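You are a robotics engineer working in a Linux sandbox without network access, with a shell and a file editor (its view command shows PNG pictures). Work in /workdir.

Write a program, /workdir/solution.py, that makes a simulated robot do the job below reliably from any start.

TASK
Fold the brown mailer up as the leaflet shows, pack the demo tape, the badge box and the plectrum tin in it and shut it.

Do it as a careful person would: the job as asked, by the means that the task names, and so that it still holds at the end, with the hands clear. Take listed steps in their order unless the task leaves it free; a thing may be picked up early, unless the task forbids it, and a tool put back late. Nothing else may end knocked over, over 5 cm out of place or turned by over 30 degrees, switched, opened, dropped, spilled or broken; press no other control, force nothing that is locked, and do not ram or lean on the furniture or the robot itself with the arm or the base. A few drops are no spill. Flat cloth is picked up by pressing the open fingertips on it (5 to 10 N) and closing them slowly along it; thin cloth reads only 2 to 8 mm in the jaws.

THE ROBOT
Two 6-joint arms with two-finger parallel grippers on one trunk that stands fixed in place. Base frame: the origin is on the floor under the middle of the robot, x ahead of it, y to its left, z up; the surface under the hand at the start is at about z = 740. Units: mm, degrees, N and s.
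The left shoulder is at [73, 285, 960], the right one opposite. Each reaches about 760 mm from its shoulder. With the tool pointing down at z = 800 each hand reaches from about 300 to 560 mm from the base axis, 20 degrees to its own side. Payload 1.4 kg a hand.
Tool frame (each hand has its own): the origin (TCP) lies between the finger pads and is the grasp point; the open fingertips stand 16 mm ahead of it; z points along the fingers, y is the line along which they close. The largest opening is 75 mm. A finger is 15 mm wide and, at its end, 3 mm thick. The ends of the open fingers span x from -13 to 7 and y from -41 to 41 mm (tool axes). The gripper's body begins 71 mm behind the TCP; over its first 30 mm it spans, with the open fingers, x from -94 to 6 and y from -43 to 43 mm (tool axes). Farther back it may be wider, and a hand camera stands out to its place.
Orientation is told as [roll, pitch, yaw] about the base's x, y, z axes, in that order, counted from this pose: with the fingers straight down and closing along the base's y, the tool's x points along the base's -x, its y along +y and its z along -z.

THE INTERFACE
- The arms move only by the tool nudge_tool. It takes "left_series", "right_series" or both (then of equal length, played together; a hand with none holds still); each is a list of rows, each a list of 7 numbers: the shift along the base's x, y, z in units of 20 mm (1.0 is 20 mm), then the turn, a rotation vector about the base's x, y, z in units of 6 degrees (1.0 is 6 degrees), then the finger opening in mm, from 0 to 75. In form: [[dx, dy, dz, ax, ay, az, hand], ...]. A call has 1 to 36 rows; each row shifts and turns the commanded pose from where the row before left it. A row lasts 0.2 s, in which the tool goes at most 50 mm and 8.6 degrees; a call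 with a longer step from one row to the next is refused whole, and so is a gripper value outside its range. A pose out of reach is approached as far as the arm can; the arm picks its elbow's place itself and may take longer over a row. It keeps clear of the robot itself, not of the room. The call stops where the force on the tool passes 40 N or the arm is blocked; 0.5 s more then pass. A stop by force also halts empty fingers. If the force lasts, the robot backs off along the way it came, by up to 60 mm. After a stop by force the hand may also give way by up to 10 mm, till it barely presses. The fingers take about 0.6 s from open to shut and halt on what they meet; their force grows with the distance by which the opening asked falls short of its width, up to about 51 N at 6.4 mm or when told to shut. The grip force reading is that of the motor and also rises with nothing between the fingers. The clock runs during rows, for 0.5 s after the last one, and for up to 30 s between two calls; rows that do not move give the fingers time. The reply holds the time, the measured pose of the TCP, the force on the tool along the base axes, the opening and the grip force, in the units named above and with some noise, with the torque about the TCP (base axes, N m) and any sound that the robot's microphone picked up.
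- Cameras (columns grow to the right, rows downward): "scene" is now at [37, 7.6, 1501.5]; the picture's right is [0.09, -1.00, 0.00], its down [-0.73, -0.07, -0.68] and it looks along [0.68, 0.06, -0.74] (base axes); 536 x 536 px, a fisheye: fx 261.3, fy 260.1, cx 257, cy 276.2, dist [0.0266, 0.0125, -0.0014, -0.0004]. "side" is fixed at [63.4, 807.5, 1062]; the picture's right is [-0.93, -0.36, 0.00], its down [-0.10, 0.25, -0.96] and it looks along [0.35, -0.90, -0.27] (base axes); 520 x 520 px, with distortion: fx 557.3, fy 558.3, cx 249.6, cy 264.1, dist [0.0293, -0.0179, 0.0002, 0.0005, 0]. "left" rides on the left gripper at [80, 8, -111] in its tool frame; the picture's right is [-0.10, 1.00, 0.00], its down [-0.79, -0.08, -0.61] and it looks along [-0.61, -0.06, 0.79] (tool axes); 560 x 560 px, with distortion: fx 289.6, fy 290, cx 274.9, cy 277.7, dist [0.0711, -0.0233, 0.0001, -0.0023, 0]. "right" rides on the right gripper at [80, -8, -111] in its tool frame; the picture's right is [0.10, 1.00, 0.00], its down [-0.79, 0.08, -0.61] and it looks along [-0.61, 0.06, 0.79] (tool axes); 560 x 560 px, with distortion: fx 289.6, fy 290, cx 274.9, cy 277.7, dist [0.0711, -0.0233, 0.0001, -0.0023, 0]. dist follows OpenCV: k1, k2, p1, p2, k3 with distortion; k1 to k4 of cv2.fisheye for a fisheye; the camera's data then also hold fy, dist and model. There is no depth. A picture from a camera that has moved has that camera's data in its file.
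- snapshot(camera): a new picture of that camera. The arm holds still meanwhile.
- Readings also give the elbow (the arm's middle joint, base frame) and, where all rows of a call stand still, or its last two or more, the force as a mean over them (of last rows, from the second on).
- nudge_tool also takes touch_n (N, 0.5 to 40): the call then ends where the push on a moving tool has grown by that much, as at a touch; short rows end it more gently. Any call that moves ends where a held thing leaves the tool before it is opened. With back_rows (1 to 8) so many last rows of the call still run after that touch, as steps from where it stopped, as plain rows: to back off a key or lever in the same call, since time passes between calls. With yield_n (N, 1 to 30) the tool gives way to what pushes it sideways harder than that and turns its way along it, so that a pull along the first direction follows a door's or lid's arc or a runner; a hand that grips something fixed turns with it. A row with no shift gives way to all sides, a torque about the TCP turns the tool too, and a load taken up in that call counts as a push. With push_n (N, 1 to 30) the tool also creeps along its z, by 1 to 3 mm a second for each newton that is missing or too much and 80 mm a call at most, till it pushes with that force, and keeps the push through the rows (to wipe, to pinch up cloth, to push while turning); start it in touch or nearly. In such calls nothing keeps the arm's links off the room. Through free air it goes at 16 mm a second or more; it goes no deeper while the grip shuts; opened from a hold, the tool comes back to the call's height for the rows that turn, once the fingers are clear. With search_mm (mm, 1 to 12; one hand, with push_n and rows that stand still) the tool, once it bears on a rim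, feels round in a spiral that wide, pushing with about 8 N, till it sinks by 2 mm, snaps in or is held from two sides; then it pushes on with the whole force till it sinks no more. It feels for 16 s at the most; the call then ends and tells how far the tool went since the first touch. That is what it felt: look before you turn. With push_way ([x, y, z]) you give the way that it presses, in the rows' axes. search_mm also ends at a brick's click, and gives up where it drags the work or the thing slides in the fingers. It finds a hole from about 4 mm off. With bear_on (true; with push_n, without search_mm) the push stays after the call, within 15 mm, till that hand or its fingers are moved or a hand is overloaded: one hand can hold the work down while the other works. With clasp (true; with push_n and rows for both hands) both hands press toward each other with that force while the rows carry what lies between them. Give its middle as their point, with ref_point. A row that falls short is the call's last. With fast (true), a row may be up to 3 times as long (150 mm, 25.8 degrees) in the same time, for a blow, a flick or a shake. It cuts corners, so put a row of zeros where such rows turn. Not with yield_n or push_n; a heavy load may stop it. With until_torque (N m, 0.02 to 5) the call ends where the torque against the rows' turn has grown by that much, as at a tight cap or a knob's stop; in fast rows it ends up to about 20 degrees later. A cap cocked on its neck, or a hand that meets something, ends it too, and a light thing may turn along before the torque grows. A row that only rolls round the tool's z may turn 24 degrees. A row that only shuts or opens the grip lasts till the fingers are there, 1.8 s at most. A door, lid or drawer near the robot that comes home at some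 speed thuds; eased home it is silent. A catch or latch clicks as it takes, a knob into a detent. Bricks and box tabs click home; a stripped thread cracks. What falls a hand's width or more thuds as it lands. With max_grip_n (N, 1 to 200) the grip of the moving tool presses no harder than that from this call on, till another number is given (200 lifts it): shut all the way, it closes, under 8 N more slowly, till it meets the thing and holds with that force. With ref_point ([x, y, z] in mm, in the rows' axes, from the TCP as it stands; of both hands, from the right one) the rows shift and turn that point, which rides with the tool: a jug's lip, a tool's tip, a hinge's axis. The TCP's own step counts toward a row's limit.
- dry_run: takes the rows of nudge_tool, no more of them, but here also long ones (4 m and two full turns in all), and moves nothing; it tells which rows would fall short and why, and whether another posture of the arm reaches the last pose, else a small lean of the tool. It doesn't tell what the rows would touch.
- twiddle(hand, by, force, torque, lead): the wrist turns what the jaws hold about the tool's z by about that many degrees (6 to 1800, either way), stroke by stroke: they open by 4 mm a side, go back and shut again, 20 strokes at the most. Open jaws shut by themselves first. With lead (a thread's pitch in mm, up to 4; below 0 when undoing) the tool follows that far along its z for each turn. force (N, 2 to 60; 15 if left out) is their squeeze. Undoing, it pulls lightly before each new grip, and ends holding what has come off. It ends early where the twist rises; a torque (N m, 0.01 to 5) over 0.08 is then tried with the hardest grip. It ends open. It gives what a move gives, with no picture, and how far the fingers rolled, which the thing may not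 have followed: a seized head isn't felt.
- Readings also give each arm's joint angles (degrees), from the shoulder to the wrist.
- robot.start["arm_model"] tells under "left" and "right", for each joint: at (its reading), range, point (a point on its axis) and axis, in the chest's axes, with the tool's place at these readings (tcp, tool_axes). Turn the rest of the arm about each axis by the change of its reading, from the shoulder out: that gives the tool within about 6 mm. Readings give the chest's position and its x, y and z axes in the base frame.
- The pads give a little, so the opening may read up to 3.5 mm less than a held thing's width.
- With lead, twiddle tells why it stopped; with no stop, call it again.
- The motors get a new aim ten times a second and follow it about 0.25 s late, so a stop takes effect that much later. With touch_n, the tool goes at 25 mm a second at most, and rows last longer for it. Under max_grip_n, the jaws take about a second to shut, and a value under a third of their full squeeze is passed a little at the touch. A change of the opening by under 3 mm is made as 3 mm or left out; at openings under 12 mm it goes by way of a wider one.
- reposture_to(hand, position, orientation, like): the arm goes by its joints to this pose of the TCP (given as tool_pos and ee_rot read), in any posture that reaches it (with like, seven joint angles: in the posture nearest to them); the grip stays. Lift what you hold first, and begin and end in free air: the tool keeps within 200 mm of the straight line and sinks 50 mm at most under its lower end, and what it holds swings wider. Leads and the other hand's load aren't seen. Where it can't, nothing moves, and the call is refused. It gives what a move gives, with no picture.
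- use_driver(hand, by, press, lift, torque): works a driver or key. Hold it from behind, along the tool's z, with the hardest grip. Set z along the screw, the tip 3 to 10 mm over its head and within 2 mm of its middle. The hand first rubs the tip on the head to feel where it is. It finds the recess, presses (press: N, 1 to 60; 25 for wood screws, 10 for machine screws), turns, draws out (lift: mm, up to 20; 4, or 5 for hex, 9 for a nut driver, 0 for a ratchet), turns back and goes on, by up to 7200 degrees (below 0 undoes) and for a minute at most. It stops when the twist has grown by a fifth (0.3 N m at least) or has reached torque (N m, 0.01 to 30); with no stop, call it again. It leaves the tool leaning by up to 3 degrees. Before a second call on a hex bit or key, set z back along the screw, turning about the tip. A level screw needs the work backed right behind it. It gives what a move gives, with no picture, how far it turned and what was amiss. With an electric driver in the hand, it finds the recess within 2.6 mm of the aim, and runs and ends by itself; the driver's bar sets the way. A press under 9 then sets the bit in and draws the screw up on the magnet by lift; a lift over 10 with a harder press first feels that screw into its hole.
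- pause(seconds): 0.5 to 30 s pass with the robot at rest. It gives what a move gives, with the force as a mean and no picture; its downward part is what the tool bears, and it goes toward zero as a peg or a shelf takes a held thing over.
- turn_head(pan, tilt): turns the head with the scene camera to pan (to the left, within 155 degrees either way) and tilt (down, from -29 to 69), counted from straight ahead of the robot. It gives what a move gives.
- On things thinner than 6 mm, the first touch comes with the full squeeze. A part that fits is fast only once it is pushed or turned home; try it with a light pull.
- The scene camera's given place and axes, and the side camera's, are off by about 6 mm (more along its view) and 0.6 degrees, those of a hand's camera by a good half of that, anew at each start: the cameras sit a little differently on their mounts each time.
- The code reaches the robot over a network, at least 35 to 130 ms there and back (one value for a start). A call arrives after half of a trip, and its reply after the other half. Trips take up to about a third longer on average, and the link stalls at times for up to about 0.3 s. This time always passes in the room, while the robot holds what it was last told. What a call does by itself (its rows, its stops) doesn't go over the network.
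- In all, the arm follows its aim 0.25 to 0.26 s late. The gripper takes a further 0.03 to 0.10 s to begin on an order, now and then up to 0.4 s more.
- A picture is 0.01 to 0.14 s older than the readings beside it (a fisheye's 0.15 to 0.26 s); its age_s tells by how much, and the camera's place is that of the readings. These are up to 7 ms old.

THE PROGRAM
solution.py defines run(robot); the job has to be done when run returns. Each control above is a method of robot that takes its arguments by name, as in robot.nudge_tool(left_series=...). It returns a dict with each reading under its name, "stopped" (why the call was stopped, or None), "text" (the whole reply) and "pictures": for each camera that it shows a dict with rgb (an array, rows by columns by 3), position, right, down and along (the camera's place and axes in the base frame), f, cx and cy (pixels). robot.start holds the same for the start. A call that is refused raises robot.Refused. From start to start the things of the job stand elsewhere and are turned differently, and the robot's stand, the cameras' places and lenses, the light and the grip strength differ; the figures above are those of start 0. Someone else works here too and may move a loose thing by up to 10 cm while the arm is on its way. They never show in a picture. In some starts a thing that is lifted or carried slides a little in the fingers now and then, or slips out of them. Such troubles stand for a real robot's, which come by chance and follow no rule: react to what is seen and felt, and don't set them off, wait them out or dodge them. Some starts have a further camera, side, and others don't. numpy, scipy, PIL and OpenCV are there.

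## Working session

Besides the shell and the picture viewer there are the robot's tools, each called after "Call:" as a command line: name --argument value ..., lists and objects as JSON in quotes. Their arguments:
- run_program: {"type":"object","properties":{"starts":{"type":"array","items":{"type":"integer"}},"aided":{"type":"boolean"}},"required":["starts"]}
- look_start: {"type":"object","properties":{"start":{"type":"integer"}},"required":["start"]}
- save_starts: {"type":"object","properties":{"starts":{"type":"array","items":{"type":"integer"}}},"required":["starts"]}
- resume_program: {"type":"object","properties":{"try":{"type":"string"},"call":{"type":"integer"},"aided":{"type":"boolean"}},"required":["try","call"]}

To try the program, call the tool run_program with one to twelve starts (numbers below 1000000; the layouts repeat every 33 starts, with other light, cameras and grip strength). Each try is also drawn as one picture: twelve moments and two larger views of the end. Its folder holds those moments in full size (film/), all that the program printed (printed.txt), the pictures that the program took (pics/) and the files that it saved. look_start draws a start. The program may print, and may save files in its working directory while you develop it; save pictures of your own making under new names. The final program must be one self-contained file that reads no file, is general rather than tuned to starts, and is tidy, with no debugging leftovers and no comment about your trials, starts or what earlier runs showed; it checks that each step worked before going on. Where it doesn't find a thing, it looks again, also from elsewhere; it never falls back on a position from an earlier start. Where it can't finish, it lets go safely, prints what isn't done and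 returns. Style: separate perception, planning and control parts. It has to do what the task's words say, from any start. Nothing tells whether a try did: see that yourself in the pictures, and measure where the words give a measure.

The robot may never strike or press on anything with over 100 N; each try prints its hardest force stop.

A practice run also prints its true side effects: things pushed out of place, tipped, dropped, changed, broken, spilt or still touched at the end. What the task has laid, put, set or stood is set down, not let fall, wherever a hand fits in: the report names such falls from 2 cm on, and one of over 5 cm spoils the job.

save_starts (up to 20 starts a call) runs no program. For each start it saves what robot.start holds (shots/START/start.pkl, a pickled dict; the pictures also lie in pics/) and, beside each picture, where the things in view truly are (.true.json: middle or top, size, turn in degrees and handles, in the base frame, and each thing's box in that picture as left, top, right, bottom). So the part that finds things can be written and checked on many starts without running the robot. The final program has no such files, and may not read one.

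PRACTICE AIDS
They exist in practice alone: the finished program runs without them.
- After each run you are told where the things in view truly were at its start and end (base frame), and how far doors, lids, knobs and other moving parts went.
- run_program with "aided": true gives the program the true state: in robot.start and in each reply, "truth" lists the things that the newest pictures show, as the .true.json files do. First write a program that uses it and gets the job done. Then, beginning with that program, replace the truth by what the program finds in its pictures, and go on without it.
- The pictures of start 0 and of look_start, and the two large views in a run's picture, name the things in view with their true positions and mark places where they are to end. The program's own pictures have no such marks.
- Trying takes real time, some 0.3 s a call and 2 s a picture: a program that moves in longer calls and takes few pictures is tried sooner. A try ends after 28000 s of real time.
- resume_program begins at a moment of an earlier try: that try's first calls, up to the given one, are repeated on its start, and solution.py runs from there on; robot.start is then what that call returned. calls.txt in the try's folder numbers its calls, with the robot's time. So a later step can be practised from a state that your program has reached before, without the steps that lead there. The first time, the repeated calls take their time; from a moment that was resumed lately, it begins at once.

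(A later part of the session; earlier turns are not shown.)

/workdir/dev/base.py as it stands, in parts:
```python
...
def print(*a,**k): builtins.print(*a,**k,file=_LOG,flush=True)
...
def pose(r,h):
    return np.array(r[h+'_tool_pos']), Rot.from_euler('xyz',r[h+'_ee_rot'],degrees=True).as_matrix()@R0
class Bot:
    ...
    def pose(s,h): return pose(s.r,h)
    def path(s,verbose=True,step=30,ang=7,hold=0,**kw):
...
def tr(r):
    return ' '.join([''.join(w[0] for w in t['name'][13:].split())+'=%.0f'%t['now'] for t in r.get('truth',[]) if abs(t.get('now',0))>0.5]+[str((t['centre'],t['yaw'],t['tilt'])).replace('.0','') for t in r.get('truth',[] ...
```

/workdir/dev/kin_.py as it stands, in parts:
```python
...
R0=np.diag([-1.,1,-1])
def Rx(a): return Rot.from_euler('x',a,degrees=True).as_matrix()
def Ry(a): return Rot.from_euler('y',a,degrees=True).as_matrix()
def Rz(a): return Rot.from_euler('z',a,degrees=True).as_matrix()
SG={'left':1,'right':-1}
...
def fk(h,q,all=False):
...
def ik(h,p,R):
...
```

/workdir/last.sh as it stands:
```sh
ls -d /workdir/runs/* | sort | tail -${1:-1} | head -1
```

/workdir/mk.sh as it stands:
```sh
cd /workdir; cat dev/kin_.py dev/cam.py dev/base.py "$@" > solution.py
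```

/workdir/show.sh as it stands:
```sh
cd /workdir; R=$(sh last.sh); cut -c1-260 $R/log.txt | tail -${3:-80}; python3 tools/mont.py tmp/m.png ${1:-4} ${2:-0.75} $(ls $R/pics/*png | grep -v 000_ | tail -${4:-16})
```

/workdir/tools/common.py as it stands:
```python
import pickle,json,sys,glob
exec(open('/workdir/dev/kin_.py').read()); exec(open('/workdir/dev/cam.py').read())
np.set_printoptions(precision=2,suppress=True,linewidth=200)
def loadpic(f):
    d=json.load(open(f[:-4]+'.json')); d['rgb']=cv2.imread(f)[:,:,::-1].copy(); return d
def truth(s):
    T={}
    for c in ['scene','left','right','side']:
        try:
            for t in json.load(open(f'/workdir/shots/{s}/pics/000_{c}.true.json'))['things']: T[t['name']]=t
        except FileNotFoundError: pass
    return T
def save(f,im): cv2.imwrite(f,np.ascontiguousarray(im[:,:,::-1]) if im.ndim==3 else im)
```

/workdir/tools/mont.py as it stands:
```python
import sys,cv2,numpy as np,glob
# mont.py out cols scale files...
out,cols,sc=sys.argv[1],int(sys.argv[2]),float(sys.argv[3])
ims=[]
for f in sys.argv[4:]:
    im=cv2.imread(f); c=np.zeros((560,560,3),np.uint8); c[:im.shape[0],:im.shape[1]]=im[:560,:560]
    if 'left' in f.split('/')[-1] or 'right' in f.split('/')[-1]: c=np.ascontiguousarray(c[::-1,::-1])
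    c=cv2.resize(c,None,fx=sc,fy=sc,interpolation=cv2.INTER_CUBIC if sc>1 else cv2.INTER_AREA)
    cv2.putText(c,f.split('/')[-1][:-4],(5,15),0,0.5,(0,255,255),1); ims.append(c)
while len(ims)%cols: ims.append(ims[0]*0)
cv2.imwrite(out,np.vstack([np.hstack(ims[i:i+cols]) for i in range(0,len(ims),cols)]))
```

```bash
cd /workdir; python3 tmp/a.py; cat > dev/e4.py <<'EOF'
def run(robot):
    b=Bot(robot)
    m=b.T['brown mailer']; B=Rz(m['yaw']); o=np.array([*m['centre'][:2],740.])
    W=lambda x,y,z: o+B@[x,y,z]
    RL=Rz(-70)@Ry(-25)@R0
    rec=[]
    def at(p,R,t=[0,0,16]): return (p-R@t,R)
    def sh(s): print('   ',s,b.r['clock'],b.r['left_tool_pos'],b.r['left_force'],b.r['left_ft_torque'],tr(b.r))
    def call(s,**k):
        b.r=robot.nudge_tool(**k); sh(s); print([l for l in b.r['text'].split('\n') if not l.startswith(('left_','right','chest','head','clock'))])
    Z=[[0]*6+[0]]; ZR=[[0]*6+[75]]; M=[[0,0,-.1,0,0,0,75]]
    b.path(left=[(*at(W(-50,0,60),RL),0),at(W(-50,0,15),RL)])
    b.path(left=[at(W(-50,0,-20),RL)],hold=3,step=4); sh('pressed')
    call('left zeros',left_series=Z*3)
    call('both',left_series=Z*3,right_series=M*3)
    call('both',left_series=Z*15,right_series=M*15)
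    call('right',right_series=M*3)
    call('left zeros',left_series=Z*3)
    b.cmd['left']=b.pose('left')
    b.path(left=[at(W(-50,0,15),RL)],hold=1)
    call('bear',left_series=Z*12,push_n=15,bear_on=True,push_way=[0,0,-1])
    call('right',right_series=M*3)
    call('right',right_series=M*15)
    call('both',left_series=Z*3,right_series=M*3)
    call('right touch',right_series=[[0,0,.1,0,0,0,75]]*3,touch_n=3)
    call('left zeros',left_series=Z*3)
    call('left up',left_series=[[0,0,.1,0,0,0,0]]*3)
EOF
sh mk.sh dev/e4.py
```

```text
runs/010_start21/rec.pkl left rms px 0.8572541722276482
 off [-2.02 -0.13 -0.85  4.22 -2.15  0.55] back [ 0.13  0.08 -0.00  0.02  0.01  0.08] 
 sag [ 0.15 -0.06  1.18  0.16] cam [-1.17 -0.38  3.15 -0.02 -0.29 -0.00] blank [-8.62  0.55  1.45] 
 gain [-0.84 -1.14  0.45  0.88 -0.14  0.17] quad [-0.16  0.39 -0.08 -0.92 -0.77  0.09]
runs/010_start21/rec.pkl right rms px 1.0654637002577896
 off [-1.29  0.13 -0.45  0.05 -1.11  2.66] back [ 0.18  0.00 -0.05  0.01  0.03  0.10] 
 sag [ 0.03  0.21  0.27  0.03] cam [-1.71  1.90 -3.83  0.08 -0.27 -0.01] blank [ 0.01  0.07 -0.75] 
 gain [ 0.05 -0.36 -0.26  0.04 -0.02  0.07] quad [-0.53 -0.34  0.23 -0.49 -1.51  0.20]
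runs/010_start31/rec.pkl left rms px 1.2576297628696675
 off [ 0.01  1.30 -1.25  1.34  1.20 -0.57] back [ 0.17  0.05 -0.02  0.02  0.05  0.08] 
 sag [-0.07  0.21  0.13 -0.12] cam [ 2.12 -0.71  0.81 -0.12  0.06  0.01] blank [-3.87  0.37  0.30] 
 gain [-0.81  0.03 -0.30 -0.27 -0.32 -0.02] quad [-0.61  0.44  0.02 -0.62  0.04  0.19]
runs/010_start31/rec.pkl right rms px 0.8079740347570242
 off [ 0.00  0.88 -0.28  1.43  1.26  1.60] back [ 0.19  0.02  0.01  0.02  0.05  0.05] 
 sag [ 0.01  0.01  0.63  0.03] cam [-3.20 -3.53 -0.90 -0.25 -0.05  0.06] blank [-5.71 -0.28 -0.19] 
 gain [-0.39 -0.79 -0.27  0.52  0.28  0.01] quad [ 0.29  0.21  0.10 -0.99 -1.11  0.08]
0 kp [-13.38  0.03] corr -0.31 lag 0.26 0.14 [ 0.26  0.01  0.00]
1 kp [10.00  0.07] corr 0.52 lag 0.72 0.39 [ 0.19 -0.10  0.06]
2 kp [-33.88  0.00] corr -0.67 lag 0.42 0.52 [-0.38 -0.01  0.17]
3 kp [20.75  0.04] corr 0.43 lag 0.34 0.41 [ 0.44 -0.09 -0.31]
4 kp [ 1.58 -0.01] corr 0.16 lag 0.45 0.23 [ 0.36  0.01  0.89]
5 kp [-0.79 -0.00] corr -0.12 lag 0.41 0.23 [ 0.41  0.08  0.00]
```

Call:
run_program --starts '[31]'

```text
start 31: the program crashed; ended at 0 s after 0 calls; force stops 0; side effects: none; picture: runs/014_start31/film.png
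truly, at the start (base frame, mm): brown mailer middle [425.0, -23.0, 741.0], turned -86.0 degrees; demo tape middle [535.0, 317.0, 775.0], turned -55.0 degrees; brown mailer inside top [429.0, -23.0, 743.0], turned -86.0 degrees; badge box middle [358.0, -341.0, 749.0], turned 90.0 degrees; plectrum tin middle [563.0, -209.0, 748.0], turned 96.0 degrees; brown mailer left front ear middle [326.0, 82.0, 741.0], turned to -0.0 degrees (shut 90.0, open 0.0); brown mailer left outer wall middle [416.0, 104.0, 741.0], turned to -0.0 degrees (shut 90.0, open 0.0); brown mailer left wall top middle [413.0, 144.0, 741.0], turned to 0.0 degrees (shut 90.0, open 0.0); brown mailer front wall middle [333.0, -30.0, 741.0], turned to -0.0 degrees (shut 90.0, open 0.0); brown mailer left inner wall middle [410.0, 183.0, 741.0], turned to 0.0 degrees (shut 90.0, open 0.0); brown mailer right front ear middle [342.0, -142.0, 741.0], turned to -0.0 degrees (shut 90.0, open 0.0); brown mailer right inner wall middle [441.0, -229.0, 741.0], turned to 0.0 degrees (shut 90.0, open 0.0); brown mailer right wall top middle [438.0, -190.0, 741.0], turned to 0.0 degrees (shut 90.0, open 0.0); brown mailer right outer wall middle [435.0, -150.0, 741.0], turned to -0.0 degrees (shut 90.0, open 0.0); brown mailer left back ear middle [508.0, 96.0, 741.0], turned to 0.0 degrees (shut 90.0, open 0.0); brown mailer back wall middle [518.0, -16.0, 741.0], turned to -0.0 degrees (shut 90.0, open 0.0)
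truly, at the end (base frame, mm): brown mailer middle [425.0, -23.0, 741.0], turned -86.0 degrees; demo tape middle [535.0, 317.0, 775.0], turned -55.0 degrees; brown mailer inside top [429.0, -23.0, 743.0], turned -86.0 degrees; badge box middle [358.0, -341.0, 749.0], turned 90.0 degrees; plectrum tin middle [563.0, -209.0, 748.0], turned 96.0 degrees; brown mailer left front ear middle [326.0, 82.0, 741.0], turned to -0.0 degrees (shut 90.0, open 0.0); brown mailer left outer wall middle [416.0, 104.0, 741.0], turned to -0.0 degrees (shut 90.0, open 0.0); brown mailer left wall top middle [413.0, 144.0, 741.0], turned to 0.0 degrees (shut 90.0, open 0.0); brown mailer front wall middle [333.0, -30.0, 741.0], turned to -0.0 degrees (shut 90.0, open 0.0); brown mailer left inner wall middle [410.0, 183.0, 741.0], turned to 0.0 degrees (shut 90.0, open 0.0); brown mailer right front ear middle [342.0, -142.0, 741.0], turned to -0.0 degrees (shut 90.0, open 0.0); brown mailer right inner wall middle [441.0, -229.0, 741.0], turned to 0.0 degrees (shut 90.0, open 0.0); brown mailer right wall top middle [438.0, -190.0, 741.0], turned to 0.0 degrees (shut 90.0, open 0.0); brown mailer right outer wall middle [435.0, -150.0, 741.0], turned to -0.0 degrees (shut 90.0, open 0.0); brown mailer left back ear middle [508.0, 96.0, 741.0], turned to 0.0 degrees (shut 90.0, open 0.0); brown mailer back wall middle [518.0, -16.0, 741.0], turned to -0.0 degrees (shut 90.0, open 0.0)
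truly, parts that move: brown mailer left front ear turns from 90 (shut) to 0 (open) degrees: -0 at the start, -0 to -0 on the way, -0 at the end; brown mailer left outer wall turns from 90 (shut) to 0 (open) degrees: -0 at the start, -0 to -0 on the way, -0 at the end; brown mailer left wall top turns from 90 (shut) to 0 (open) degrees: 0 at the start, 0 to 0 on the way, 0 at the end; brown mailer front wall turns from 90 (shut) to 0 (open) degrees: -0 at the start, -0 to -0 on the way, -0 at the end; brown mailer left inner wall turns from 90 (shut) to 0 (open) degrees: 0 at the start, 0 to 0 on the way, 0 at the end; brown mailer right front ear turns from 90 (shut) to 0 (open) degrees: -0 at the start, -0 to -0 on the way, -0 at the end; brown mailer right inner wall turns from 90 (shut) to 0 (open) degrees: 0 at the start, 0 to 0 on the way, 0 at the end; brown mailer right wall top turns from 90 (shut) to 0 (open) degrees: 0 at the start, 0 to 0 on the way, 0 at the end
Traceback (most recent call last):
  File "solution.py", line 124, in run
    m=b.T['brown mailer']; B=Rz(m['yaw']); o=np.array([*m['centre'][:2],740.])
      ~~~^^^^^^^^^^^^^^^^
KeyError: 'brown mailer'
```

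```bash
cd /workdir; cat $(sh last.sh)/log.txt | cut -c1-300
```

```text
(no output)
```

Call:
run_program --starts '[31]' --aided true

```text
start 31: the program ran to its end; ended at 28 s after 15 calls; force stops 0; side effects: mo box is still touched; picture: runs/015_start31/film.png
truly, at the start (base frame, mm): brown mailer middle [425.0, -23.0, 741.0], turned -86.0 degrees; demo tape middle [535.0, 317.0, 775.0], turned -55.0 degrees; brown mailer inside top [429.0, -23.0, 743.0], turned -86.0 degrees; badge box middle [358.0, -341.0, 749.0], turned 90.0 degrees; plectrum tin middle [563.0, -209.0, 748.0], turned 96.0 degrees; brown mailer left front ear middle [326.0, 82.0, 741.0], turned to -0.0 degrees (shut 90.0, open 0.0); brown mailer left outer wall middle [416.0, 104.0, 741.0], turned to -0.0 degrees (shut 90.0, open 0.0); brown mailer left wall top middle [413.0, 144.0, 741.0], turned to 0.0 degrees (shut 90.0, open 0.0); brown mailer front wall middle [333.0, -30.0, 741.0], turned to -0.0 degrees (shut 90.0, open 0.0); brown mailer left inner wall middle [410.0, 183.0, 741.0], turned to 0.0 degrees (shut 90.0, open 0.0); brown mailer right front ear middle [342.0, -142.0, 741.0], turned to -0.0 degrees (shut 90.0, open 0.0); brown mailer right inner wall middle [441.0, -229.0, 741.0], turned to 0.0 degrees (shut 90.0, open 0.0); brown mailer right wall top middle [438.0, -190.0, 741.0], turned to 0.0 degrees (shut 90.0, open 0.0); brown mailer right outer wall middle [435.0, -150.0, 741.0], turned to -0.0 degrees (shut 90.0, open 0.0); brown mailer left back ear middle [508.0, 96.0, 741.0], turned to 0.0 degrees (shut 90.0, open 0.0); brown mailer back wall middle [518.0, -16.0, 741.0], turned to -0.0 degrees (shut 90.0, open 0.0)
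truly, at the end (base frame, mm): brown mailer middle [426.0, -24.0, 741.0], turned -86.0 degrees; demo tape middle [535.0, 317.0, 775.0], turned -55.0 degrees; brown mailer inside top [430.0, -23.0, 743.0], turned -86.0 degrees; badge box middle [358.0, -341.0, 749.0], turned 90.0 degrees; plectrum tin middle [563.0, -209.0, 748.0], turned 96.0 degrees; brown mailer left outer wall middle [416.0, 104.0, 741.0], turned to 0.0 degrees (shut 90.0, open 0.0); brown mailer left back ear middle [509.0, 95.0, 742.0], turned to 0.0 degrees (shut 90.0, open 0.0); brown mailer left front ear middle [326.0, 82.0, 742.0], turned to 0.0 degrees (shut 90.0, open 0.0); brown mailer back wall middle [519.0, -17.0, 741.0], turned to 0.0 degrees (shut 90.0, open 0.0); brown mailer left wall top middle [413.0, 143.0, 742.0], turned to -0.0 degrees (shut 90.0, open 0.0); brown mailer front wall middle [333.0, -30.0, 742.0], turned to 0.0 degrees (shut 90.0, open 0.0); brown mailer left inner wall middle [411.0, 182.0, 742.0], turned to -0.0 degrees (shut 90.0, open 0.0); brown mailer right front ear middle [343.0, -143.0, 742.0], turned to -0.0 degrees (shut 90.0, open 0.0); brown mailer right outer wall middle [435.0, -151.0, 741.0], turned to -0.0 degrees (shut 90.0, open 0.0); brown mailer left lid wing middle [601.0, 96.0, 742.0], turned to 0.0 degrees (shut 90.0, open 0.0); brown mailer lid middle [610.0, -10.0, 742.0], turned to -0.0 degrees (shut 90.0, open 0.0)
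truly, parts that move: brown mailer left front ear turns from 90 (shut) to 0 (open) degrees: -0 at the start, -0 to -0 on the way, 0 at the end; brown mailer left outer wall turns from 90 (shut) to 0 (open) degrees: -0 at the start, -0 to -0 on the way, 0 at the end; brown mailer left wall top turns from 90 (shut) to 0 (open) degrees: 0 at the start, 0 to 0 on the way, -0 at the end; brown mailer front wall turns from 90 (shut) to 0 (open) degrees: -0 at the start, -0 to -0 on the way, 0 at the end; brown mailer left inner wall turns from 90 (shut) to 0 (open) degrees: 0 at the start, 0 to 0 on the way, -0 at the end; brown mailer right front ear turns from 90 (shut) to 0 (open) degrees: -0 at the start, -0 to -0 on the way, -0 at the end; brown mailer right inner wall turns from 90 (shut) to 0 (open) degrees: 0 at the start, 0 to 0 on the way, 0 at the end; brown mailer right wall top turns from 90 (shut) to 0 (open) degrees: 0 at the start, 0 to 0 on the way, 0 at the end
```

```bash
cd /workdir; cat $(sh last.sh)/log.txt | cut -c1-300
```

```text
1 l [420.3  30.5 776.4] F [ 0.4 -0.8 -0.7] e [ 1.1 -2.7  6.9] ([425, -23, 741], -86, 0)  
2 l [421.8  30.5 761.1] F [-3.8  3.4 13.5] e [ 2.6 -2.7 26.6] ([425, -23, 741], -86, 0)  
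    pressed 6.4 [421.8, 30.5, 761.1] [-3.8, 3.4, 13.5] [0.11, 0.05, 0.06] ([425, -23, 741], -86, 0)
    left zeros 7.5 [421.8, 30.5, 761.1] [-4.4, 2.7, 13.7] [0.08, 0.06, 0.0] ([425, -23, 741], -86, 0)
["left joints allow a turn about the tool's z of: [80.0, -160.0]"]
    both 8.7 [421.9, 30.5, 761.1] [-4.3, 2.3, 13.6] [0.13, 0.05, 0.01] ([425, -23, 741], -86, 0)
["left joints allow a turn about the tool's z of: [80.0, -160.0]"]
    both 12.2 [421.9, 30.5, 761.1] [-3.4, 4.2, 12.2] [0.06, 0.08, 0.03] ([425, -23, 741], -86, 0)
["left joints allow a turn about the tool's z of: [80.0, -160.0]"]
    right 13.4 [421.9, 30.5, 761.1] [-3.7, 2.2, 13.1] [0.07, 0.07, 0.03] ([426, -23, 741], -86, 0)
[]
    left zeros 14.5 [422.0, 30.4, 761.1] [-3.8, 2.8, 12.4] [0.09, 0.03, 0.0] ([426, -23, 741], -86, 0)
["left joints allow a turn about the tool's z of: [80.0, -160.0]"]
3 l [421.9  30.5 761.7] F [-2.3  2.1 10.3] e [ 2.7 -2.7 -7.8] ([426, -23, 741], -86, 0)  
    bear 18.4 [421.9, 30.3, 760.6] [-4.5, 2.8, 15.3] [0.11, 0.06, 0.0] ([426, -23, 741], -86, 0)
["left joints allow a turn about the tool's z of: [80.0, -160.0]"]
    right 19.6 [421.9, 30.3, 760.6] [-4.7, 3.9, 16.2] [0.09, 0.1, 0.01] ([426, -24, 741], -86, 0)
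[]
    right 23.1 [422.0, 30.2, 760.6] [-4.5, 2.9, 15.7] [0.09, 0.09, -0.02] ([426, -24, 741], -86, 0)
[]
    both 24.3 [422.0, 30.2, 760.6] [-4.1, 3.6, 15.1] [0.12, 0.08, 0.01] ([426, -24, 741], -86, 0)
["left joints allow a turn about the tool's z of: [80.0, -160.0]"]
    right touch 25.4 [422.0, 30.2, 760.6] [-4.3, 1.8, 15.5] [0.11, 0.1, -0.01] ([426, -24, 741], -86, 0)
[]
    left zeros 26.6 [422.0, 30.2, 760.6] [-3.7, 3.0, 14.8] [0.08, 0.09, -0.03] ([426, -24, 741], -86, 0)
["left joints allow a turn about the tool's z of: [80.0, -160.0]"]
    left up 27.7 [422.0, 30.1, 761.1] [-2.7, 2.2, 13.0] [0.09, 0.08, 0.01] ([426, -24, 741], -86, 0)
["left joints allow a turn about the tool's z of: [80.0, -160.0]"]
```

```bash
cd /workdir; cat > dev/ctl.py <<'EOF'
import pickle,builtins,time
_LOG=open('log.txt','w')
def print(*a,**k): builtins.print(*a,**k,file=_LOG,flush=True)
np.set_printoptions(precision=1,suppress=True,linewidth=200)
def V(*a): return np.array(a,float)
def pose(r,h):
    return np.array(r[h+'_tool_pos']), Rot.from_euler('xyz',r[h+'_ee_rot'],degrees=True).as_matrix()@R0
def grav(h,q):
    p,R,P=fk(h,q,True); s=SG[h]; W=P[3]
    coms=[(P[0]+P[1])/2,(P[1]+P[2])/2,(P[2]+P[3])/2,W+R@[0,0,70]]; ms=[1.4,1.0,0.5,1.0]
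    n=Rz(-s*q[0])@[0,1,0]; a5=Rz(-s*q[0])@Ry(q[1]+q[2]+q[3])@[-s,0,0]
    t=[0]
    for j in range(3): t.append(sum(np.cross(coms[k]-P[j],[0,0,-9.81*ms[k]])@n for k in range(j,4))/1000)
    t.append(np.cross(coms[3]-W,[0,0,-9.81])@a5/1000); t.append(0)
    return np.array(t)
def jac(h,q,t=(0,0,0)):
    p,R,P=fk(h,q,True); s=SG[h]; p=p+R@np.array(t,float)
    n=Rz(-s*q[0])@[0,1,0]; a5=Rz(-s*q[0])@Ry(q[1]+q[2]+q[3])@[-s,0,0]
    ax=np.array([[0,0,-s],n,n,n,a5,R@Rx(-90*s)@[0,1,0]]); at=np.array([[60,300*s,960],P[0],P[1],P[2],P[3],P[3]])
    return np.r_[np.cross(ax,p-at).T/1000,ax.T]
FRIC=V(.26,.7,.45,.35,.45,.4)
KP=V(150,150,150,40,20,20)
TIP=V(0,0,16)
CAL31={'left':(V(0.01,1.30,-1.25,1.34,1.20,-0.57),V(0,-0.07,0.21,0.13,-0.12,0)),'right':(V(0,0.88,-0.28,1.43,1.26,1.60),V(0,0.01,0.01,0.63,0.03,0))}
class Arm:
    def __init__(s,h,r):
        s.h=h; s.off,s.sag=CAL31[h]; s.dp=np.zeros(3); s.read(r); s.cmd=pose(r,h); s.w=r[h+'_width']; s.goal=s.q.copy(); s.dir=np.zeros(6)
    def read(s,r):
        s.q=ik(s.h,*pose(r,s.h)); s.F=np.array(r[s.h+'_force']); s.M=np.array(r[s.h+'_ft_torque']); s.width=r[s.h+'_width']
    def true(s,q=None,t=TIP):
        q=s.q if q is None else q
        p,R=fk(s.h,q+s.off+s.sag*grav(s.h,q)); return p+s.dp+R@t,R
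    def solve(s,p,R,t):
        q=ik(s.h,p-s.dp-R@t,R); return q-s.off-s.sag*grav(s.h,q-s.off)
    def plan(s,way,t=TIP,step=25,ang=7,ff=1):
        p0,Ra=s.true(s.goal,t); out=[]; q0=s.goal; F0=getattr(s,'push',np.zeros(3))
        for wp in way:
            p,R=wp[0],wp[1]; opt=wp[2] if len(wp)>2 else {}
            w=opt.get('w',s.w); F=opt.get('F',np.zeros(3)); rv=Rot.from_matrix(R@Ra.T).as_rotvec()
            n=opt.get('n') or int(max(np.linalg.norm(p-p0)/opt.get('step',step),np.degrees(np.linalg.norm(rv))/ang))+1
            for k in range(1,n+1):
                u=k/n; q=s.solve(p0+(p-p0)*u,Rot.from_rotvec(rv*u).as_matrix()@Ra,t)
                s.dir=np.clip(s.dir+(q-q0)/.15,-1,1); q0=q
                out.append((q+ff*FRIC*s.dir+np.degrees(jac(s.h,q,t)[:3].T@(F0+(F-F0)*u)/KP),w))
            p0,Ra,F0,s.w=p,R,F,w
        s.goal=q0; s.push=F0
        return out
    def rows(s,qs):
        out=[]
        for q,w in qs:
            p,R=fk(s.h,q); d=p-s.cmd[0]; rv=np.degrees(Rot.from_matrix(R@s.cmd[1].T).as_rotvec())
            n=int(max(np.linalg.norm(d)/48,np.linalg.norm(rv)/8.4))+1
            out+=[[float(x) for x in (*(d/20/n),*(rv/6/n),w)]]*n; s.cmd=(p,R)
        return out
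class Bot:
    def __init__(s,robot):
        s.robot=robot; s.r=robot.start; s.n=0; s.log=[]; s.T={}; s.arm={h:Arm(h,s.r) for h in SG}; s.note(s.r); s.t0=time.time()
    def note(s,r):
        for t in r.get('truth',[]): s.T[t['name'].replace('brown mailer ','')]=t
    def go(s,h,way,t=TIP,step=25,ang=7,hold=0,ff=1,**kw):
        a=s.arm[h]; return s.send({h:a.rows(a.plan(way,t,step,ang,ff))},hold,t,**kw)
    def send(s,rows,hold=0,t=TIP,verbose=True,**kw):
        n=max(map(len,rows.values()))+hold
        for h in rows: rows[h]+=[[0]*6+[s.arm[h].w]]*(n-len(rows[h]))
        for i in range(0,n,36):
            s.r=s.robot.nudge_tool(**{h+'_series':rows[h][i:i+36] for h in rows},**kw); s.n+=1
            if s.r['stopped'] or 'out of reach' in s.r['text']: break
        s.note(s.r)
        for h,a in s.arm.items(): a.read(s.r)
        bad=[l[-100:] for l in s.r['text'].split('\n') if 'reach' in l or 'sound' in l or 'heard' in l]
        for h in rows:
            a=s.arm[h]; s.log.append((h,ik(h,*a.cmd),a.goal,a.q,a.F,a.M,s.r['stopped']))
            if verbose: print(s.n,h[0],s.local(a.true(t=t)[0]),'F',a.F,'e',a.true(t=t)[0]-a.true(a.goal,t)[0],tr(s.r),(s.r['stopped'] or '')[:30],bad or '')
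        if s.r['stopped'] or 'out of reach' in s.r['text']:
            for h in rows: a=s.arm[h]; a.cmd=pose(s.r,h); a.goal=a.q.copy(); a.push=np.zeros(3); a.dir*=0
        return s.r
    def frame(s):
        m=s.T['brown mailer']; return Rz(m['yaw']),V(*m['centre'][:2],740.)
    def local(s,p): B,o=s.frame(); return (p-o)@B
    def W(s,*p): B,o=s.frame(); return o+B@V(*p)
    def snap(s,cam):
        r=s.robot.snapshot(camera=cam); s.n+=1; s.note(r); print('  ',s.n,cam,tr(r)); return r
    def rest(s,*ts):
        for t in ts: s.r=s.robot.pause(seconds=t); s.n+=1; s.note(s.r); print('   rest',t,tr(s.r),[s.r[h+'_force'] for h in SG])
    def save(s,name='log.pkl'):
        pickle.dump(s.log,open(name,'wb')); print('real',time.time()-s.t0,'sim',s.r['clock'])
def tr(r):
    return ' '.join([''.join(w[0] for w in t['name'][13:].split())+'=%.0f'%t['now'] for t in r.get('truth',[]) if abs(t.get('now',0))>0.5]+[str((t['centre'],t['yaw'],t['tilt'])).replace('.0','').replace(' ','') for t in r.get('truth',[]) if t['name']=='brown mailer'])
def aim(h,p,tilt=0,roll=0):
    a=np.degrees(np.arctan2(p[1]-300*SG[h],p[0]-60))
    return (np.array(p,float),Rz(a)@Ry(-tilt)@R0@Rz(roll))
EOF
cat > mk.sh <<'EOF'
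cd /workdir; cat dev/kin_.py dev/cam.py dev/ctl.py "$@" > solution.py
EOF
cat > dev/e5.py <<'EOF'
def run(robot):
    b=Bot(robot); W=b.W; B,o=b.frame(); yaw=b.T['brown mailer']['yaw']
    for a in b.arm.values(): a.dp=V(5,0,0)
    RL=Rz(-75)@Ry(-35)@R0
    b.go('left',[(W(-60,0,60),RL,dict(w=0)),(W(-60,0,12),RL)])
    b.go('left',[(W(-60,0,1),RL,dict(step=4)),(W(-60,0,1),RL,dict(F=V(0,0,-14),n=3))],hold=2)
    tip=V(0,-37.5,16)
    RR=Rz(yaw+180)@Rx(12)@R0
    if (RR@tip)[0]>0: tip[1]*=-1
    if (RR@[0,0,1])[0]<0: RR=Rz(yaw+180)@Rx(-12)@R0
    X=50; R=b.arm['right']
    def go(way,**k): b.go('right',way,tip,**k)
    go([(W(X,-138,60),RR,dict(w=75)),(W(X,-138,10),RR,dict(step=12))],hold=1)
    for z in (5,2,-1,-4):
        go([(W(X,-138,z),RR)],hold=1)
    z0=b.local(R.true(t=tip)[0])[2]
    b.snap('right')
    def arc(a,r,f=0): a=np.radians(a); d=V(0,-np.cos(a),np.sin(a)); return (W(*(V(X,-56.5,z0)+r*d)),RR,dict(F=-f*B@d))
    go([arc(0,80),arc(0,73),arc(0,73,3.5)],step=5,hold=1)
    for a in (3,6,10,15,20,30,40,50,60):
        go([arc(a,73,3.5)],step=8)
    b.snap('right')
    go([arc(60,90)]); b.rest(.5,3)
    b.snap('right')
    b.save()
EOF
sh mk.sh dev/e5.py; python3 - <<'EOF'
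import os
os.chdir('/workdir/tmp')
exec(open('/workdir/solution.py').read())
import sys
for h in SG:
    q=V(10,40,90,40,70,20); p,R=fk(h,q); J=np.zeros((6,6))
    for j in range(6):
        d=np.zeros(6); d[j]=1e-3; p2,R2=fk(h,q+d); J[:3,j]=(p2-p)/1000/np.radians(1e-3); J[3:,j]=Rot.from_matrix(R2@R.T).as_rotvec()/np.radians(1e-3)
    builtins.print(abs(J-jac(h,q)).max())
EOF
```

```text
3.453048193630126e-06
3.453048193630126e-06
```

Call:
run_program --starts '[31]' --aided true

```text
start 31: the program ran to its end; ended at 29 s after 23 calls; force stops 0; side effects: mo box is still touched; picture: runs/016_start31/film.png
truly, at the start (base frame, mm): brown mailer middle [425.0, -23.0, 741.0], turned -86.0 degrees; demo tape middle [535.0, 317.0, 775.0], turned -55.0 degrees; brown mailer inside top [429.0, -23.0, 743.0], turned -86.0 degrees; badge box middle [358.0, -341.0, 749.0], turned 90.0 degrees; plectrum tin middle [563.0, -209.0, 748.0], turned 96.0 degrees; brown mailer left front ear middle [326.0, 82.0, 741.0], turned to -0.0 degrees (shut 90.0, open 0.0); brown mailer left outer wall middle [416.0, 104.0, 741.0], turned to -0.0 degrees (shut 90.0, open 0.0); brown mailer left wall top middle [413.0, 144.0, 741.0], turned to 0.0 degrees (shut 90.0, open 0.0); brown mailer front wall middle [333.0, -30.0, 741.0], turned to -0.0 degrees (shut 90.0, open 0.0); brown mailer left inner wall middle [410.0, 183.0, 741.0], turned to 0.0 degrees (shut 90.0, open 0.0); brown mailer right front ear middle [342.0, -142.0, 741.0], turned to -0.0 degrees (shut 90.0, open 0.0); brown mailer right inner wall middle [441.0, -229.0, 741.0], turned to 0.0 degrees (shut 90.0, open 0.0); brown mailer right wall top middle [438.0, -190.0, 741.0], turned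 to 0.0 degrees (shut 90.0, open 0.0); brown mailer right outer wall middle [435.0, -150.0, 741.0], turned to -0.0 degrees (shut 90.0, open 0.0); brown mailer left back ear middle [508.0, 96.0, 741.0], turned to 0.0 degrees (shut 90.0, open 0.0); brown mailer back wall middle [518.0, -16.0, 741.0], turned to -0.0 degrees (shut 90.0, open 0.0)
truly, at the end (base frame, mm): brown mailer middle [427.0, -24.0, 741.0], turned -85.0 degrees; demo tape middle [535.0, 317.0, 775.0], turned -55.0 degrees; brown mailer inside top [431.0, -24.0, 743.0], turned -85.0 degrees; badge box middle [358.0, -341.0, 749.0], turned 90.0 degrees; plectrum tin middle [563.0, -209.0, 748.0], turned 96.0 degrees; brown mailer left outer wall middle [416.0, 103.0, 741.0], turned to 0.0 degrees (shut 90.0, open 0.0); brown mailer left front ear middle [326.0, 81.0, 742.0], turned to 0.0 degrees (shut 90.0, open 0.0); brown mailer left wall top middle [413.0, 143.0, 742.0], turned to -0.0 degrees (shut 90.0, open 0.0); brown mailer left back ear middle [509.0, 96.0, 741.0], turned to 0.0 degrees (shut 90.0, open 0.0); brown mailer front wall middle [335.0, -32.0, 742.0], turned to 0.1 degrees (shut 90.0, open 0.0); brown mailer right front ear middle [345.0, -144.0, 742.0], turned to -0.0 degrees (shut 90.0, open 0.0); brown mailer back wall middle [520.0, -16.0, 741.0], turned to 0.0 degrees (shut 90.0, open 0.0); brown mailer left inner wall middle [410.0, 182.0, 742.0], turned to -0.0 degrees (shut 90.0, open 0.0); brown mailer right outer wall middle [437.0, -151.0, 742.0], turned to 0.0 degrees (shut 90.0, open 0.0); brown mailer right wall top middle [441.0, -191.0, 742.0], turned to 0.0 degrees (shut 90.0, open 0.0); brown mailer left lid wing middle [601.0, 97.0, 742.0], turned to 0.0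 degrees (shut 90.0, open 0.0)
truly, parts that move: brown mailer left front ear turns from 90 (shut) to 0 (open) degrees: -0 at the start, -0 to -0 on the way, 0 at the end; brown mailer left outer wall turns from 90 (shut) to 0 (open) degrees: -0 at the start, -0 to -0 on the way, 0 at the end; brown mailer left wall top turns from 90 (shut) to 0 (open) degrees: 0 at the start, 0 to 0 on the way, -0 at the end; brown mailer front wall turns from 90 (shut) to 0 (open) degrees: -0 at the start, -0 to 0.2 on the way, 0.1 at the end; brown mailer left inner wall turns from 90 (shut) to 0 (open) degrees: 0 at the start, 0 to 0 on the way, -0 at the end; brown mailer right front ear turns from 90 (shut) to 0 (open) degrees: -0 at the start, -0 to -0 on the way, -0 at the end; brown mailer right inner wall turns from 90 (shut) to 0 (open) degrees: 0 at the start, 0 to 0 on the way, 0 at the end; brown mailer right wall top turns from 90 (shut) to 0 (open) degrees: 0 at the start, 0 to 0 on the way, 0 at the end
```

```bash
cd /workdir; sh show.sh 3 0.7 70 3
```

```text
1 l [-59.7  -1.2  11.2] F [ 0.5 -0.6 -0.4] e [-1.2 -0.4 -0.8] ([425,-23,741],-86,0)  
2 l [-61.2  -2.5   2.6] F [-1.3  1.8 12.8] e [-1.6  1.   1.6] ([426,-23,741],-86,0)  
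3 r [  51.5 -138.8    9.9] F [-0.2 -0.3 -0.1] e [-0.7 -1.5 -0.1] ([426,-23,741],-86,0)  
4 r [  51.4 -139.2    4.3] F [0.6 0.2 0.5] e [-1.  -1.5 -0.7] ([426,-23,741],-86,0)  
5 r [  51.3 -138.6    1.1] F [-0.4  1.1  0.9] e [-0.4 -1.3 -0.9] ([426,-23,741],-86,0)  
6 r [  51.3 -138.7   -1. ] F [0.  0.1 0.9] e [-0.6 -1.3  0. ] ([426,-23,741],-86,0)  
7 r [  51.2 -138.8   -1.8] F [0.6 0.  4.1] e [-0.7 -1.2  2.2] ([426,-23,741],-86,0)  
   8 right ([426,-23,741],-86,0)
9 r [  49.3 -129.9   -0.8] F [-1.2 -0.1 -0.4] e [ 0.6 -2.5  1. ] ([426,-24,741],-85,0)  
10 r [  52.  -130.2    1.8] F [ 0.2  2.  -0.7] e [ 0.4 -2.1 -0.2] ([427,-24,741],-85,0)  
11 r [  48.9 -123.6    6. ] F [-0.5  0.6 -0.4] e [5.4 1.6 0.2] ([427,-24,741],-85,0)  
12 r [  47.  -120.9   12.8] F [-0.5  0.5 -0.4] e [7.2 3.6 1.9] ([427,-24,741],-85,0)  
13 r [  47.9 -121.1   17.6] F [ 0.2  0.7 -1.2] e [5.7 2.6 0.5] ([427,-24,741],-85,0)  
14 r [  49.2 -119.8   22.8] F [-0.2  0.2 -1. ] e [ 5.2  1.3 -0.4] ([427,-24,741],-85,0)  
15 r [  56.2 -122.8   30.6] F [-0.3  0.  -3.4] e [-2.5 -6.4 -4.1] ([427,-24,741],-85,0)  
16 r [  62.3 -123.9   37.9] F [-1.9 -0.7 -3.9] e [-10.4 -13.2  -7.2] ([427,-24,741],-85,0)  
17 r [  63.8 -115.3   48.6] F [-0.7 -2.2 -1.8] e [-10.6 -14.8  -5.5] ([427,-24,741],-85,0)  
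18 r [ 51.8 -93.2  60. ] F [-1.6 -0.8  0.7] e [ 0.  -1.8 -1.4] ([427,-24,741],-85,0)  
   19 right ([427,-24,741],-85,0)
20 r [  51.5 -100.    76.3] F [0.9 0.5 0.4] e [ 1.6 -1.4  0.2] ([427,-24,741],-85,0)  
   rest 0.5 ([427,-24,741],-85,0) [[-0.9, 1.6, 11.8], [0.9, 0.5, -0.2]]
   rest 3 ([427,-24,741],-85,0) [[-1.5, 0.2, 11.8], [0.0, 0.6, -0.9]]
   23 right ([427,-24,741],-85,0)
real 46.93310594558716 sim 28.5
```

View /workdir/tmp/m.png

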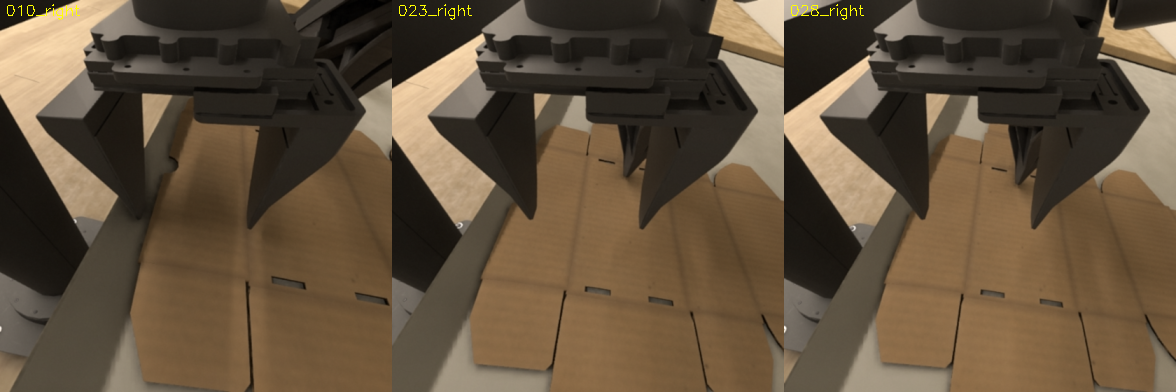

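```bash
cd /workdir/tmp; python3 - <<'EOF'
exec(open('/workdir/solution.py').read())
np.set_printoptions(precision=2,suppress=True,linewidth=200,formatter={'float':'{:6.2f}'.format})
L=pickle.load(open('/workdir/runs/016_start31/log.pkl','rb'))
for h,qc,qg,q,F,M,st in L:
    builtins.print(h[0],'dq',qc-q,'tau',-jac(h,q).T@np.r_[F,M],'err',q-qg)
builtins.print(L[8][3]); builtins.print(jac('right',L[8][3],(0,-37.5,16)))
EOF
```

```text
l dq [ -0.37   0.62   0.37  -0.30  -0.43  -0.50] tau [ -0.06  -0.09   0.13   0.07   0.01  -0.03] err [  0.11   0.08   0.08  -0.05  -0.02   0.10]
l dq [ -0.15   3.31   1.85   0.67   1.63  -0.42] tau [  0.36   4.86   2.37   0.50   0.37  -0.10] err [ -0.11  -0.34   0.00   0.74  -0.23   0.03]
r dq [  0.34   0.86   0.14  -0.30   0.53  -0.11] tau [  0.05  -0.12  -0.18  -0.10   0.04  -0.04] err [ -0.08  -0.16   0.31  -0.05  -0.08  -0.29]
r dq [  0.29   0.68   0.22  -0.35   0.52  -0.16] tau [  0.05   0.31   0.36   0.18  -0.07   0.06] err [ -0.03   0.02   0.23  -0.00  -0.07  -0.24]
r dq [  0.34   0.67   0.19  -0.16   0.53  -0.11] tau [ -0.40   0.35   0.36   0.10   0.15   0.02] err [ -0.08   0.03   0.26  -0.19  -0.08  -0.29]
r dq [  0.33   0.83   0.20  -0.33   0.53  -0.12] tau [ -0.04   0.27   0.16  -0.01  -0.07   0.03] err [ -0.07  -0.13   0.25  -0.02  -0.08  -0.28]
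r dq [  0.31   1.20   0.27  -0.77   0.52  -0.14] tau [  0.15   1.33   0.86   0.08  -0.14   0.04] err [ -0.05  -0.50   0.18   0.42  -0.07  -0.26]
r dq [ -0.33   0.57  -0.77  -1.13   1.08  -0.38] tau [ -0.23  -0.30  -0.44  -0.21   0.20  -0.08] err [ -0.21  -0.08  -0.10   0.55   0.15  -0.46]
r dq [ -0.46  -0.94  -0.02  -0.72   0.69  -0.49] tau [ -0.49   0.09   0.55   0.39   0.24  -0.00] err [ -0.07   0.06   0.06   0.13   0.29  -0.34]
r dq [ -0.25  -1.02  -0.48   0.04   0.63  -0.31] tau [ -0.23  -0.08  -0.00   0.05   0.14  -0.08] err [ -0.28   0.17  -0.37  -0.63   0.26  -0.52]
r dq [ -0.31  -0.64  -0.51   0.46   0.47  -0.27] tau [ -0.29  -0.09  -0.03   0.04   0.17  -0.01] err [ -0.22  -0.19  -0.31  -1.05   0.35  -0.56]
r dq [ -0.38  -0.75  -0.69   0.55   0.33  -0.31] tau [ -0.15  -0.24   0.06   0.18   0.16  -0.02] err [ -0.15  -0.03  -0.10  -1.12   0.37  -0.49]
r dq [ -0.30  -0.94  -0.55   0.29   0.23  -0.11] tau [ -0.10  -0.33  -0.20  -0.01   0.11  -0.02] err [ -0.21   0.20  -0.20  -0.85   0.35  -0.67]
r dq [ -0.39  -1.14  -1.28  -0.58   0.04   0.07] tau [ -0.09  -1.34  -0.96  -0.27   0.11   0.02] err [ -0.11   0.50   0.61   0.09   0.38  -0.81]
r dq [ -0.44  -1.29  -1.90  -1.59  -0.05  -0.06] tau [ -0.28  -1.63  -1.57  -0.51   0.22  -0.02] err [ -0.03   0.74   1.31   1.18   0.29  -0.63]
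r dq [ -0.09  -0.94  -1.16  -2.74  -0.16  -0.30] tau [  0.53  -0.90  -1.15  -0.48  -0.03  -0.10] err [ -0.34   0.84   0.67   2.44   0.20  -0.32]
r dq [ -0.30   0.61  -0.22  -0.47  -0.39  -0.51] tau [ -0.09   0.04  -0.45  -0.38  -0.01  -0.08] err [ -0.09   0.40  -0.18   0.30   0.22  -0.04]
r dq [  0.56  -0.95   0.85  -0.02  -0.11   0.52] tau [  0.03   0.28   0.47   0.26  -0.04   0.06] err [ -0.30   0.25  -0.40   0.37   0.06  -0.12]
[ 48.02  31.49 117.73  20.02  97.35 -48.48]
[[ -0.23  -0.13  -0.28  -0.16   0.12  -0.04]
 [  0.31  -0.15  -0.31  -0.18  -0.13  -0.04]
 [  0.00  -0.36  -0.22  -0.05   0.08  -0.01]
 [  0.00  -0.74  -0.74  -0.74  -0.66   0.22]
 [  0.00   0.67   0.67   0.67  -0.73   0.05]
 [  1.00   0.00   0.00   0.00  -0.19  -0.97]]
```

```bash
cd /workdir; sed -i 's/^KP=.*/KP=V(85,85,85,11,11,11)/' dev/ctl.py; sed -i 's/RL=Rz(-75)@Ry(-35)@R0/RL=Rz(-80)@Ry(-50)@R0/; s/W(-60,0/W(-72,0/g; s/X=50/X=65/; s/for z in (5,2,-1,-4)/for z in (3,0,-3)/' dev/e5.py; python3 - <<'EOF'
s=open('/workdir/dev/e5.py').read()
s=s.replace("""    b.snap('right')
    def arc""","""    def arc""").replace("3.5","3").replace("(3,6,10,15,20,30,40,50,60)","(2,4,7,10,15,20,30,40,50,60)")
open('/workdir/dev/e5.py','w').write(s)
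EOF
sh mk.sh dev/e5.py
```

```text
(no output)
```

Call:
run_program --starts '[31]' --aided true

```text
start 31: the program ran to its end; ended at 29 s after 22 calls; force stops 0; side effects: mo box is still touched; picture: runs/017_start31/film.png
truly, at the start (base frame, mm): brown mailer middle [425.0, -23.0, 741.0], turned -86.0 degrees; demo tape middle [535.0, 317.0, 775.0], turned -55.0 degrees; brown mailer inside top [429.0, -23.0, 743.0], turned -86.0 degrees; badge box middle [358.0, -341.0, 749.0], turned 90.0 degrees; plectrum tin middle [563.0, -209.0, 748.0], turned 96.0 degrees; brown mailer left front ear middle [326.0, 82.0, 741.0], turned to -0.0 degrees (shut 90.0, open 0.0); brown mailer left outer wall middle [416.0, 104.0, 741.0], turned to -0.0 degrees (shut 90.0, open 0.0); brown mailer left wall top middle [413.0, 144.0, 741.0], turned to 0.0 degrees (shut 90.0, open 0.0); brown mailer front wall middle [333.0, -30.0, 741.0], turned to -0.0 degrees (shut 90.0, open 0.0); brown mailer left inner wall middle [410.0, 183.0, 741.0], turned to 0.0 degrees (shut 90.0, open 0.0); brown mailer right front ear middle [342.0, -142.0, 741.0], turned to -0.0 degrees (shut 90.0, open 0.0); brown mailer right inner wall middle [441.0, -229.0, 741.0], turned to 0.0 degrees (shut 90.0, open 0.0); brown mailer right wall top middle [438.0, -190.0, 741.0], turned to 0.0 degrees (shut 90.0, open 0.0); brown mailer right outer wall middle [435.0, -150.0, 741.0], turned to -0.0 degrees (shut 90.0, open 0.0); brown mailer left back ear middle [508.0, 96.0, 741.0], turned to 0.0 degrees (shut 90.0, open 0.0); brown mailer back wall middle [518.0, -16.0, 741.0], turned to -0.0 degrees (shut 90.0, open 0.0)
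truly, at the end (base frame, mm): brown mailer middle [427.0, -23.0, 741.0], turned -85.0 degrees; demo tape middle [535.0, 317.0, 775.0], turned -55.0 degrees; brown mailer inside top [431.0, -23.0, 743.0], turned -85.0 degrees; badge box middle [358.0, -341.0, 749.0], turned 90.0 degrees; plectrum tin middle [563.0, -209.0, 748.0], turned 96.0 degrees; brown mailer left outer wall middle [416.0, 104.0, 741.0], turned to 0.0 degrees (shut 90.0, open 0.0); brown mailer left wall top middle [412.0, 143.0, 742.0], turned to -0.0 degrees (shut 90.0, open 0.0); brown mailer left front ear middle [326.0, 80.0, 742.0], turned to 0.0 degrees (shut 90.0, open 0.0); brown mailer left back ear middle [508.0, 97.0, 742.0], turned to 0.0 degrees (shut 90.0, open 0.0); brown mailer right front ear middle [347.0, -144.0, 742.0], turned to 0.0 degrees (shut 90.0, open 0.0); brown mailer front wall middle [335.0, -32.0, 742.0], turned to 1.1 degrees (shut 90.0, open 0.0); brown mailer back wall middle [520.0, -15.0, 741.0], turned to 0.0 degrees (shut 90.0, open 0.0); brown mailer left inner wall middle [408.0, 182.0, 742.0], turned to -0.0 degrees (shut 90.0, open 0.0); brown mailer right outer wall middle [439.0, -150.0, 742.0], turned to 0.0 degrees (shut 90.0, open 0.0); brown mailer right wall top middle [443.0, -190.0, 742.0], turned to -0.0 degrees (shut 90.0, open 0.0); brown mailer right inner wall middle [447.0, -229.0, 742.0], turned to -0.0 degrees (shut 90.0, open 0.0)
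truly, parts that move: brown mailer left front ear turns from 90 (shut) to 0 (open) degrees: -0 at the start, -0 to -0 on the way, 0 at the end; brown mailer left outer wall turns from 90 (shut) to 0 (open) degrees: -0 at the start, -0 to -0 on the way, 0 at the end; brown mailer left wall top turns from 90 (shut) to 0 (open) degrees: 0 at the start, 0 to 0 on the way, -0 at the end; brown mailer front wall turns from 90 (shut) to 0 (open) degrees: -0 at the start, -0 to 1.2 on the way, 1.1 at the end; brown mailer left inner wall turns from 90 (shut) to 0 (open) degrees: 0 at the start, 0 to 0 on the way, -0 at the end; brown mailer right front ear turns from 90 (shut) to 0 (open) degrees: -0 at the start, -0 to -0 on the way, 0 at the end; brown mailer right inner wall turns from 90 (shut) to 0 (open) degrees: 0 at the start, 0 to 0 on the way, -0 at the end; brown mailer right wall top turns from 90 (shut) to 0 (open) degrees: 0 at the start, 0 to 0 on the way, -0 at the end
```

```bash
cd /workdir; sh show.sh 3 0.7 70 3
```

```text
1 l [-73.6  -0.3  12.1] F [ 0.4 -0.7 -0.6] e [-0.4  1.5  0.1] ([425,-23,741],-86,0)  
2 l [-72.8   1.1   1.7] F [ 0.   0.3 15.1] e [1.  0.9 0.7] ([425,-23,741],-86,0)  
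3 r [  66.4 -138.4   10.5] F [ 0.4 -1.1  0.9] e [-0.3 -1.4  0.5] ([425,-23,741],-86,0)  
4 r [  66.5 -139.     2.1] F [-0.6 -1.   0.8] e [-0.9 -1.6 -0.9] ([425,-23,741],-86,0)  
5 r [  66.  -138.7   -1. ] F [ 0.2 -1.   1. ] e [-0.6 -1.  -1. ] ([425,-23,741],-86,0)  
6 r [  66.3 -138.1   -1.6] F [-0.5  0.3  3.3] e [-0.  -1.3  1.4] ([425,-23,741],-86,0)  
7 r [  66.8 -129.3   -0.6] F [-3.3 -2.   1.2] e [ 1.4 -1.8  1. ] ([426,-23,741],-86,0)  
8 r [  65.2 -129.3    0.2] F [-2.7 -0.4 -0.7] e [ 1.5 -2.3 -0.8] ([426,-23,741],-85,0)  
9 r [  65.6 -128.4    2.7] F [-0.5  0.  -0.1] e [ 2.  -0.5 -0.9] fw=1 ([427,-23,741],-85,0)  
10 r [  59.9 -115.7   10.6] F [ 0.5 -0.3 -0.8] e [12.8  6.2  3.2] fw=1 ([427,-23,741],-85,0)  
11 r [  58.7 -113.7   13. ] F [-0.3  0.  -0.7] e [14.1  7.6  1.9] fw=1 ([427,-23,741],-85,0)  
12 r [  57.1 -111.3   19.1] F [-0.2 -0.2 -0.4] e [14.9  9.2  1.8] fw=1 ([427,-23,741],-85,0)  
13 r [  57.2 -110.2   24.5] F [-0.9  0.4 -1.6] e [14.2  9.1  1.1] fw=1 ([427,-23,741],-85,0)  
14 r [  60.2 -106.7   35.3] F [-0.1  0.  -1.2] e [12.5  6.   0.4] fw=1 ([427,-23,741],-85,0)  
15 r [  61.5 -102.    44.8] F [ 0.1 -0.3 -1.2] e [10.1  4.4 -0.5] fw=1 ([427,-23,741],-85,0)  
16 r [ 61.9 -93.8  55.4] F [-2.3 -1.1 -0.8] e [9.4 3.9 1. ] fw=1 ([427,-23,741],-85,0)  
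17 r [ 63.5 -87.5  58.7] F [-2.1 -0.4  0.4] e [ 5.4  2.  -2.9] fw=1 ([427,-23,741],-85,0)  
   18 right fw=1 ([427,-23,741],-85,0)
19 r [  65.6 -100.5   76.8] F [ 2.1  0.7 -0.7] e [ 1.  -0.5  0.4] fw=1 ([427,-23,741],-85,0)  
   rest 0.5 fw=1 ([427,-23,741],-85,0) [[0.4, -0.4, 15.1], [1.2, 1.1, 0.2]]
   rest 3 fw=1 ([427,-23,741],-85,0) [[-0.6, -0.4, 15.5], [1.6, 1.3, 0.5]]
   22 right fw=1 ([427,-23,741],-85,0)
real 45.556636810302734 sim 28.7
```

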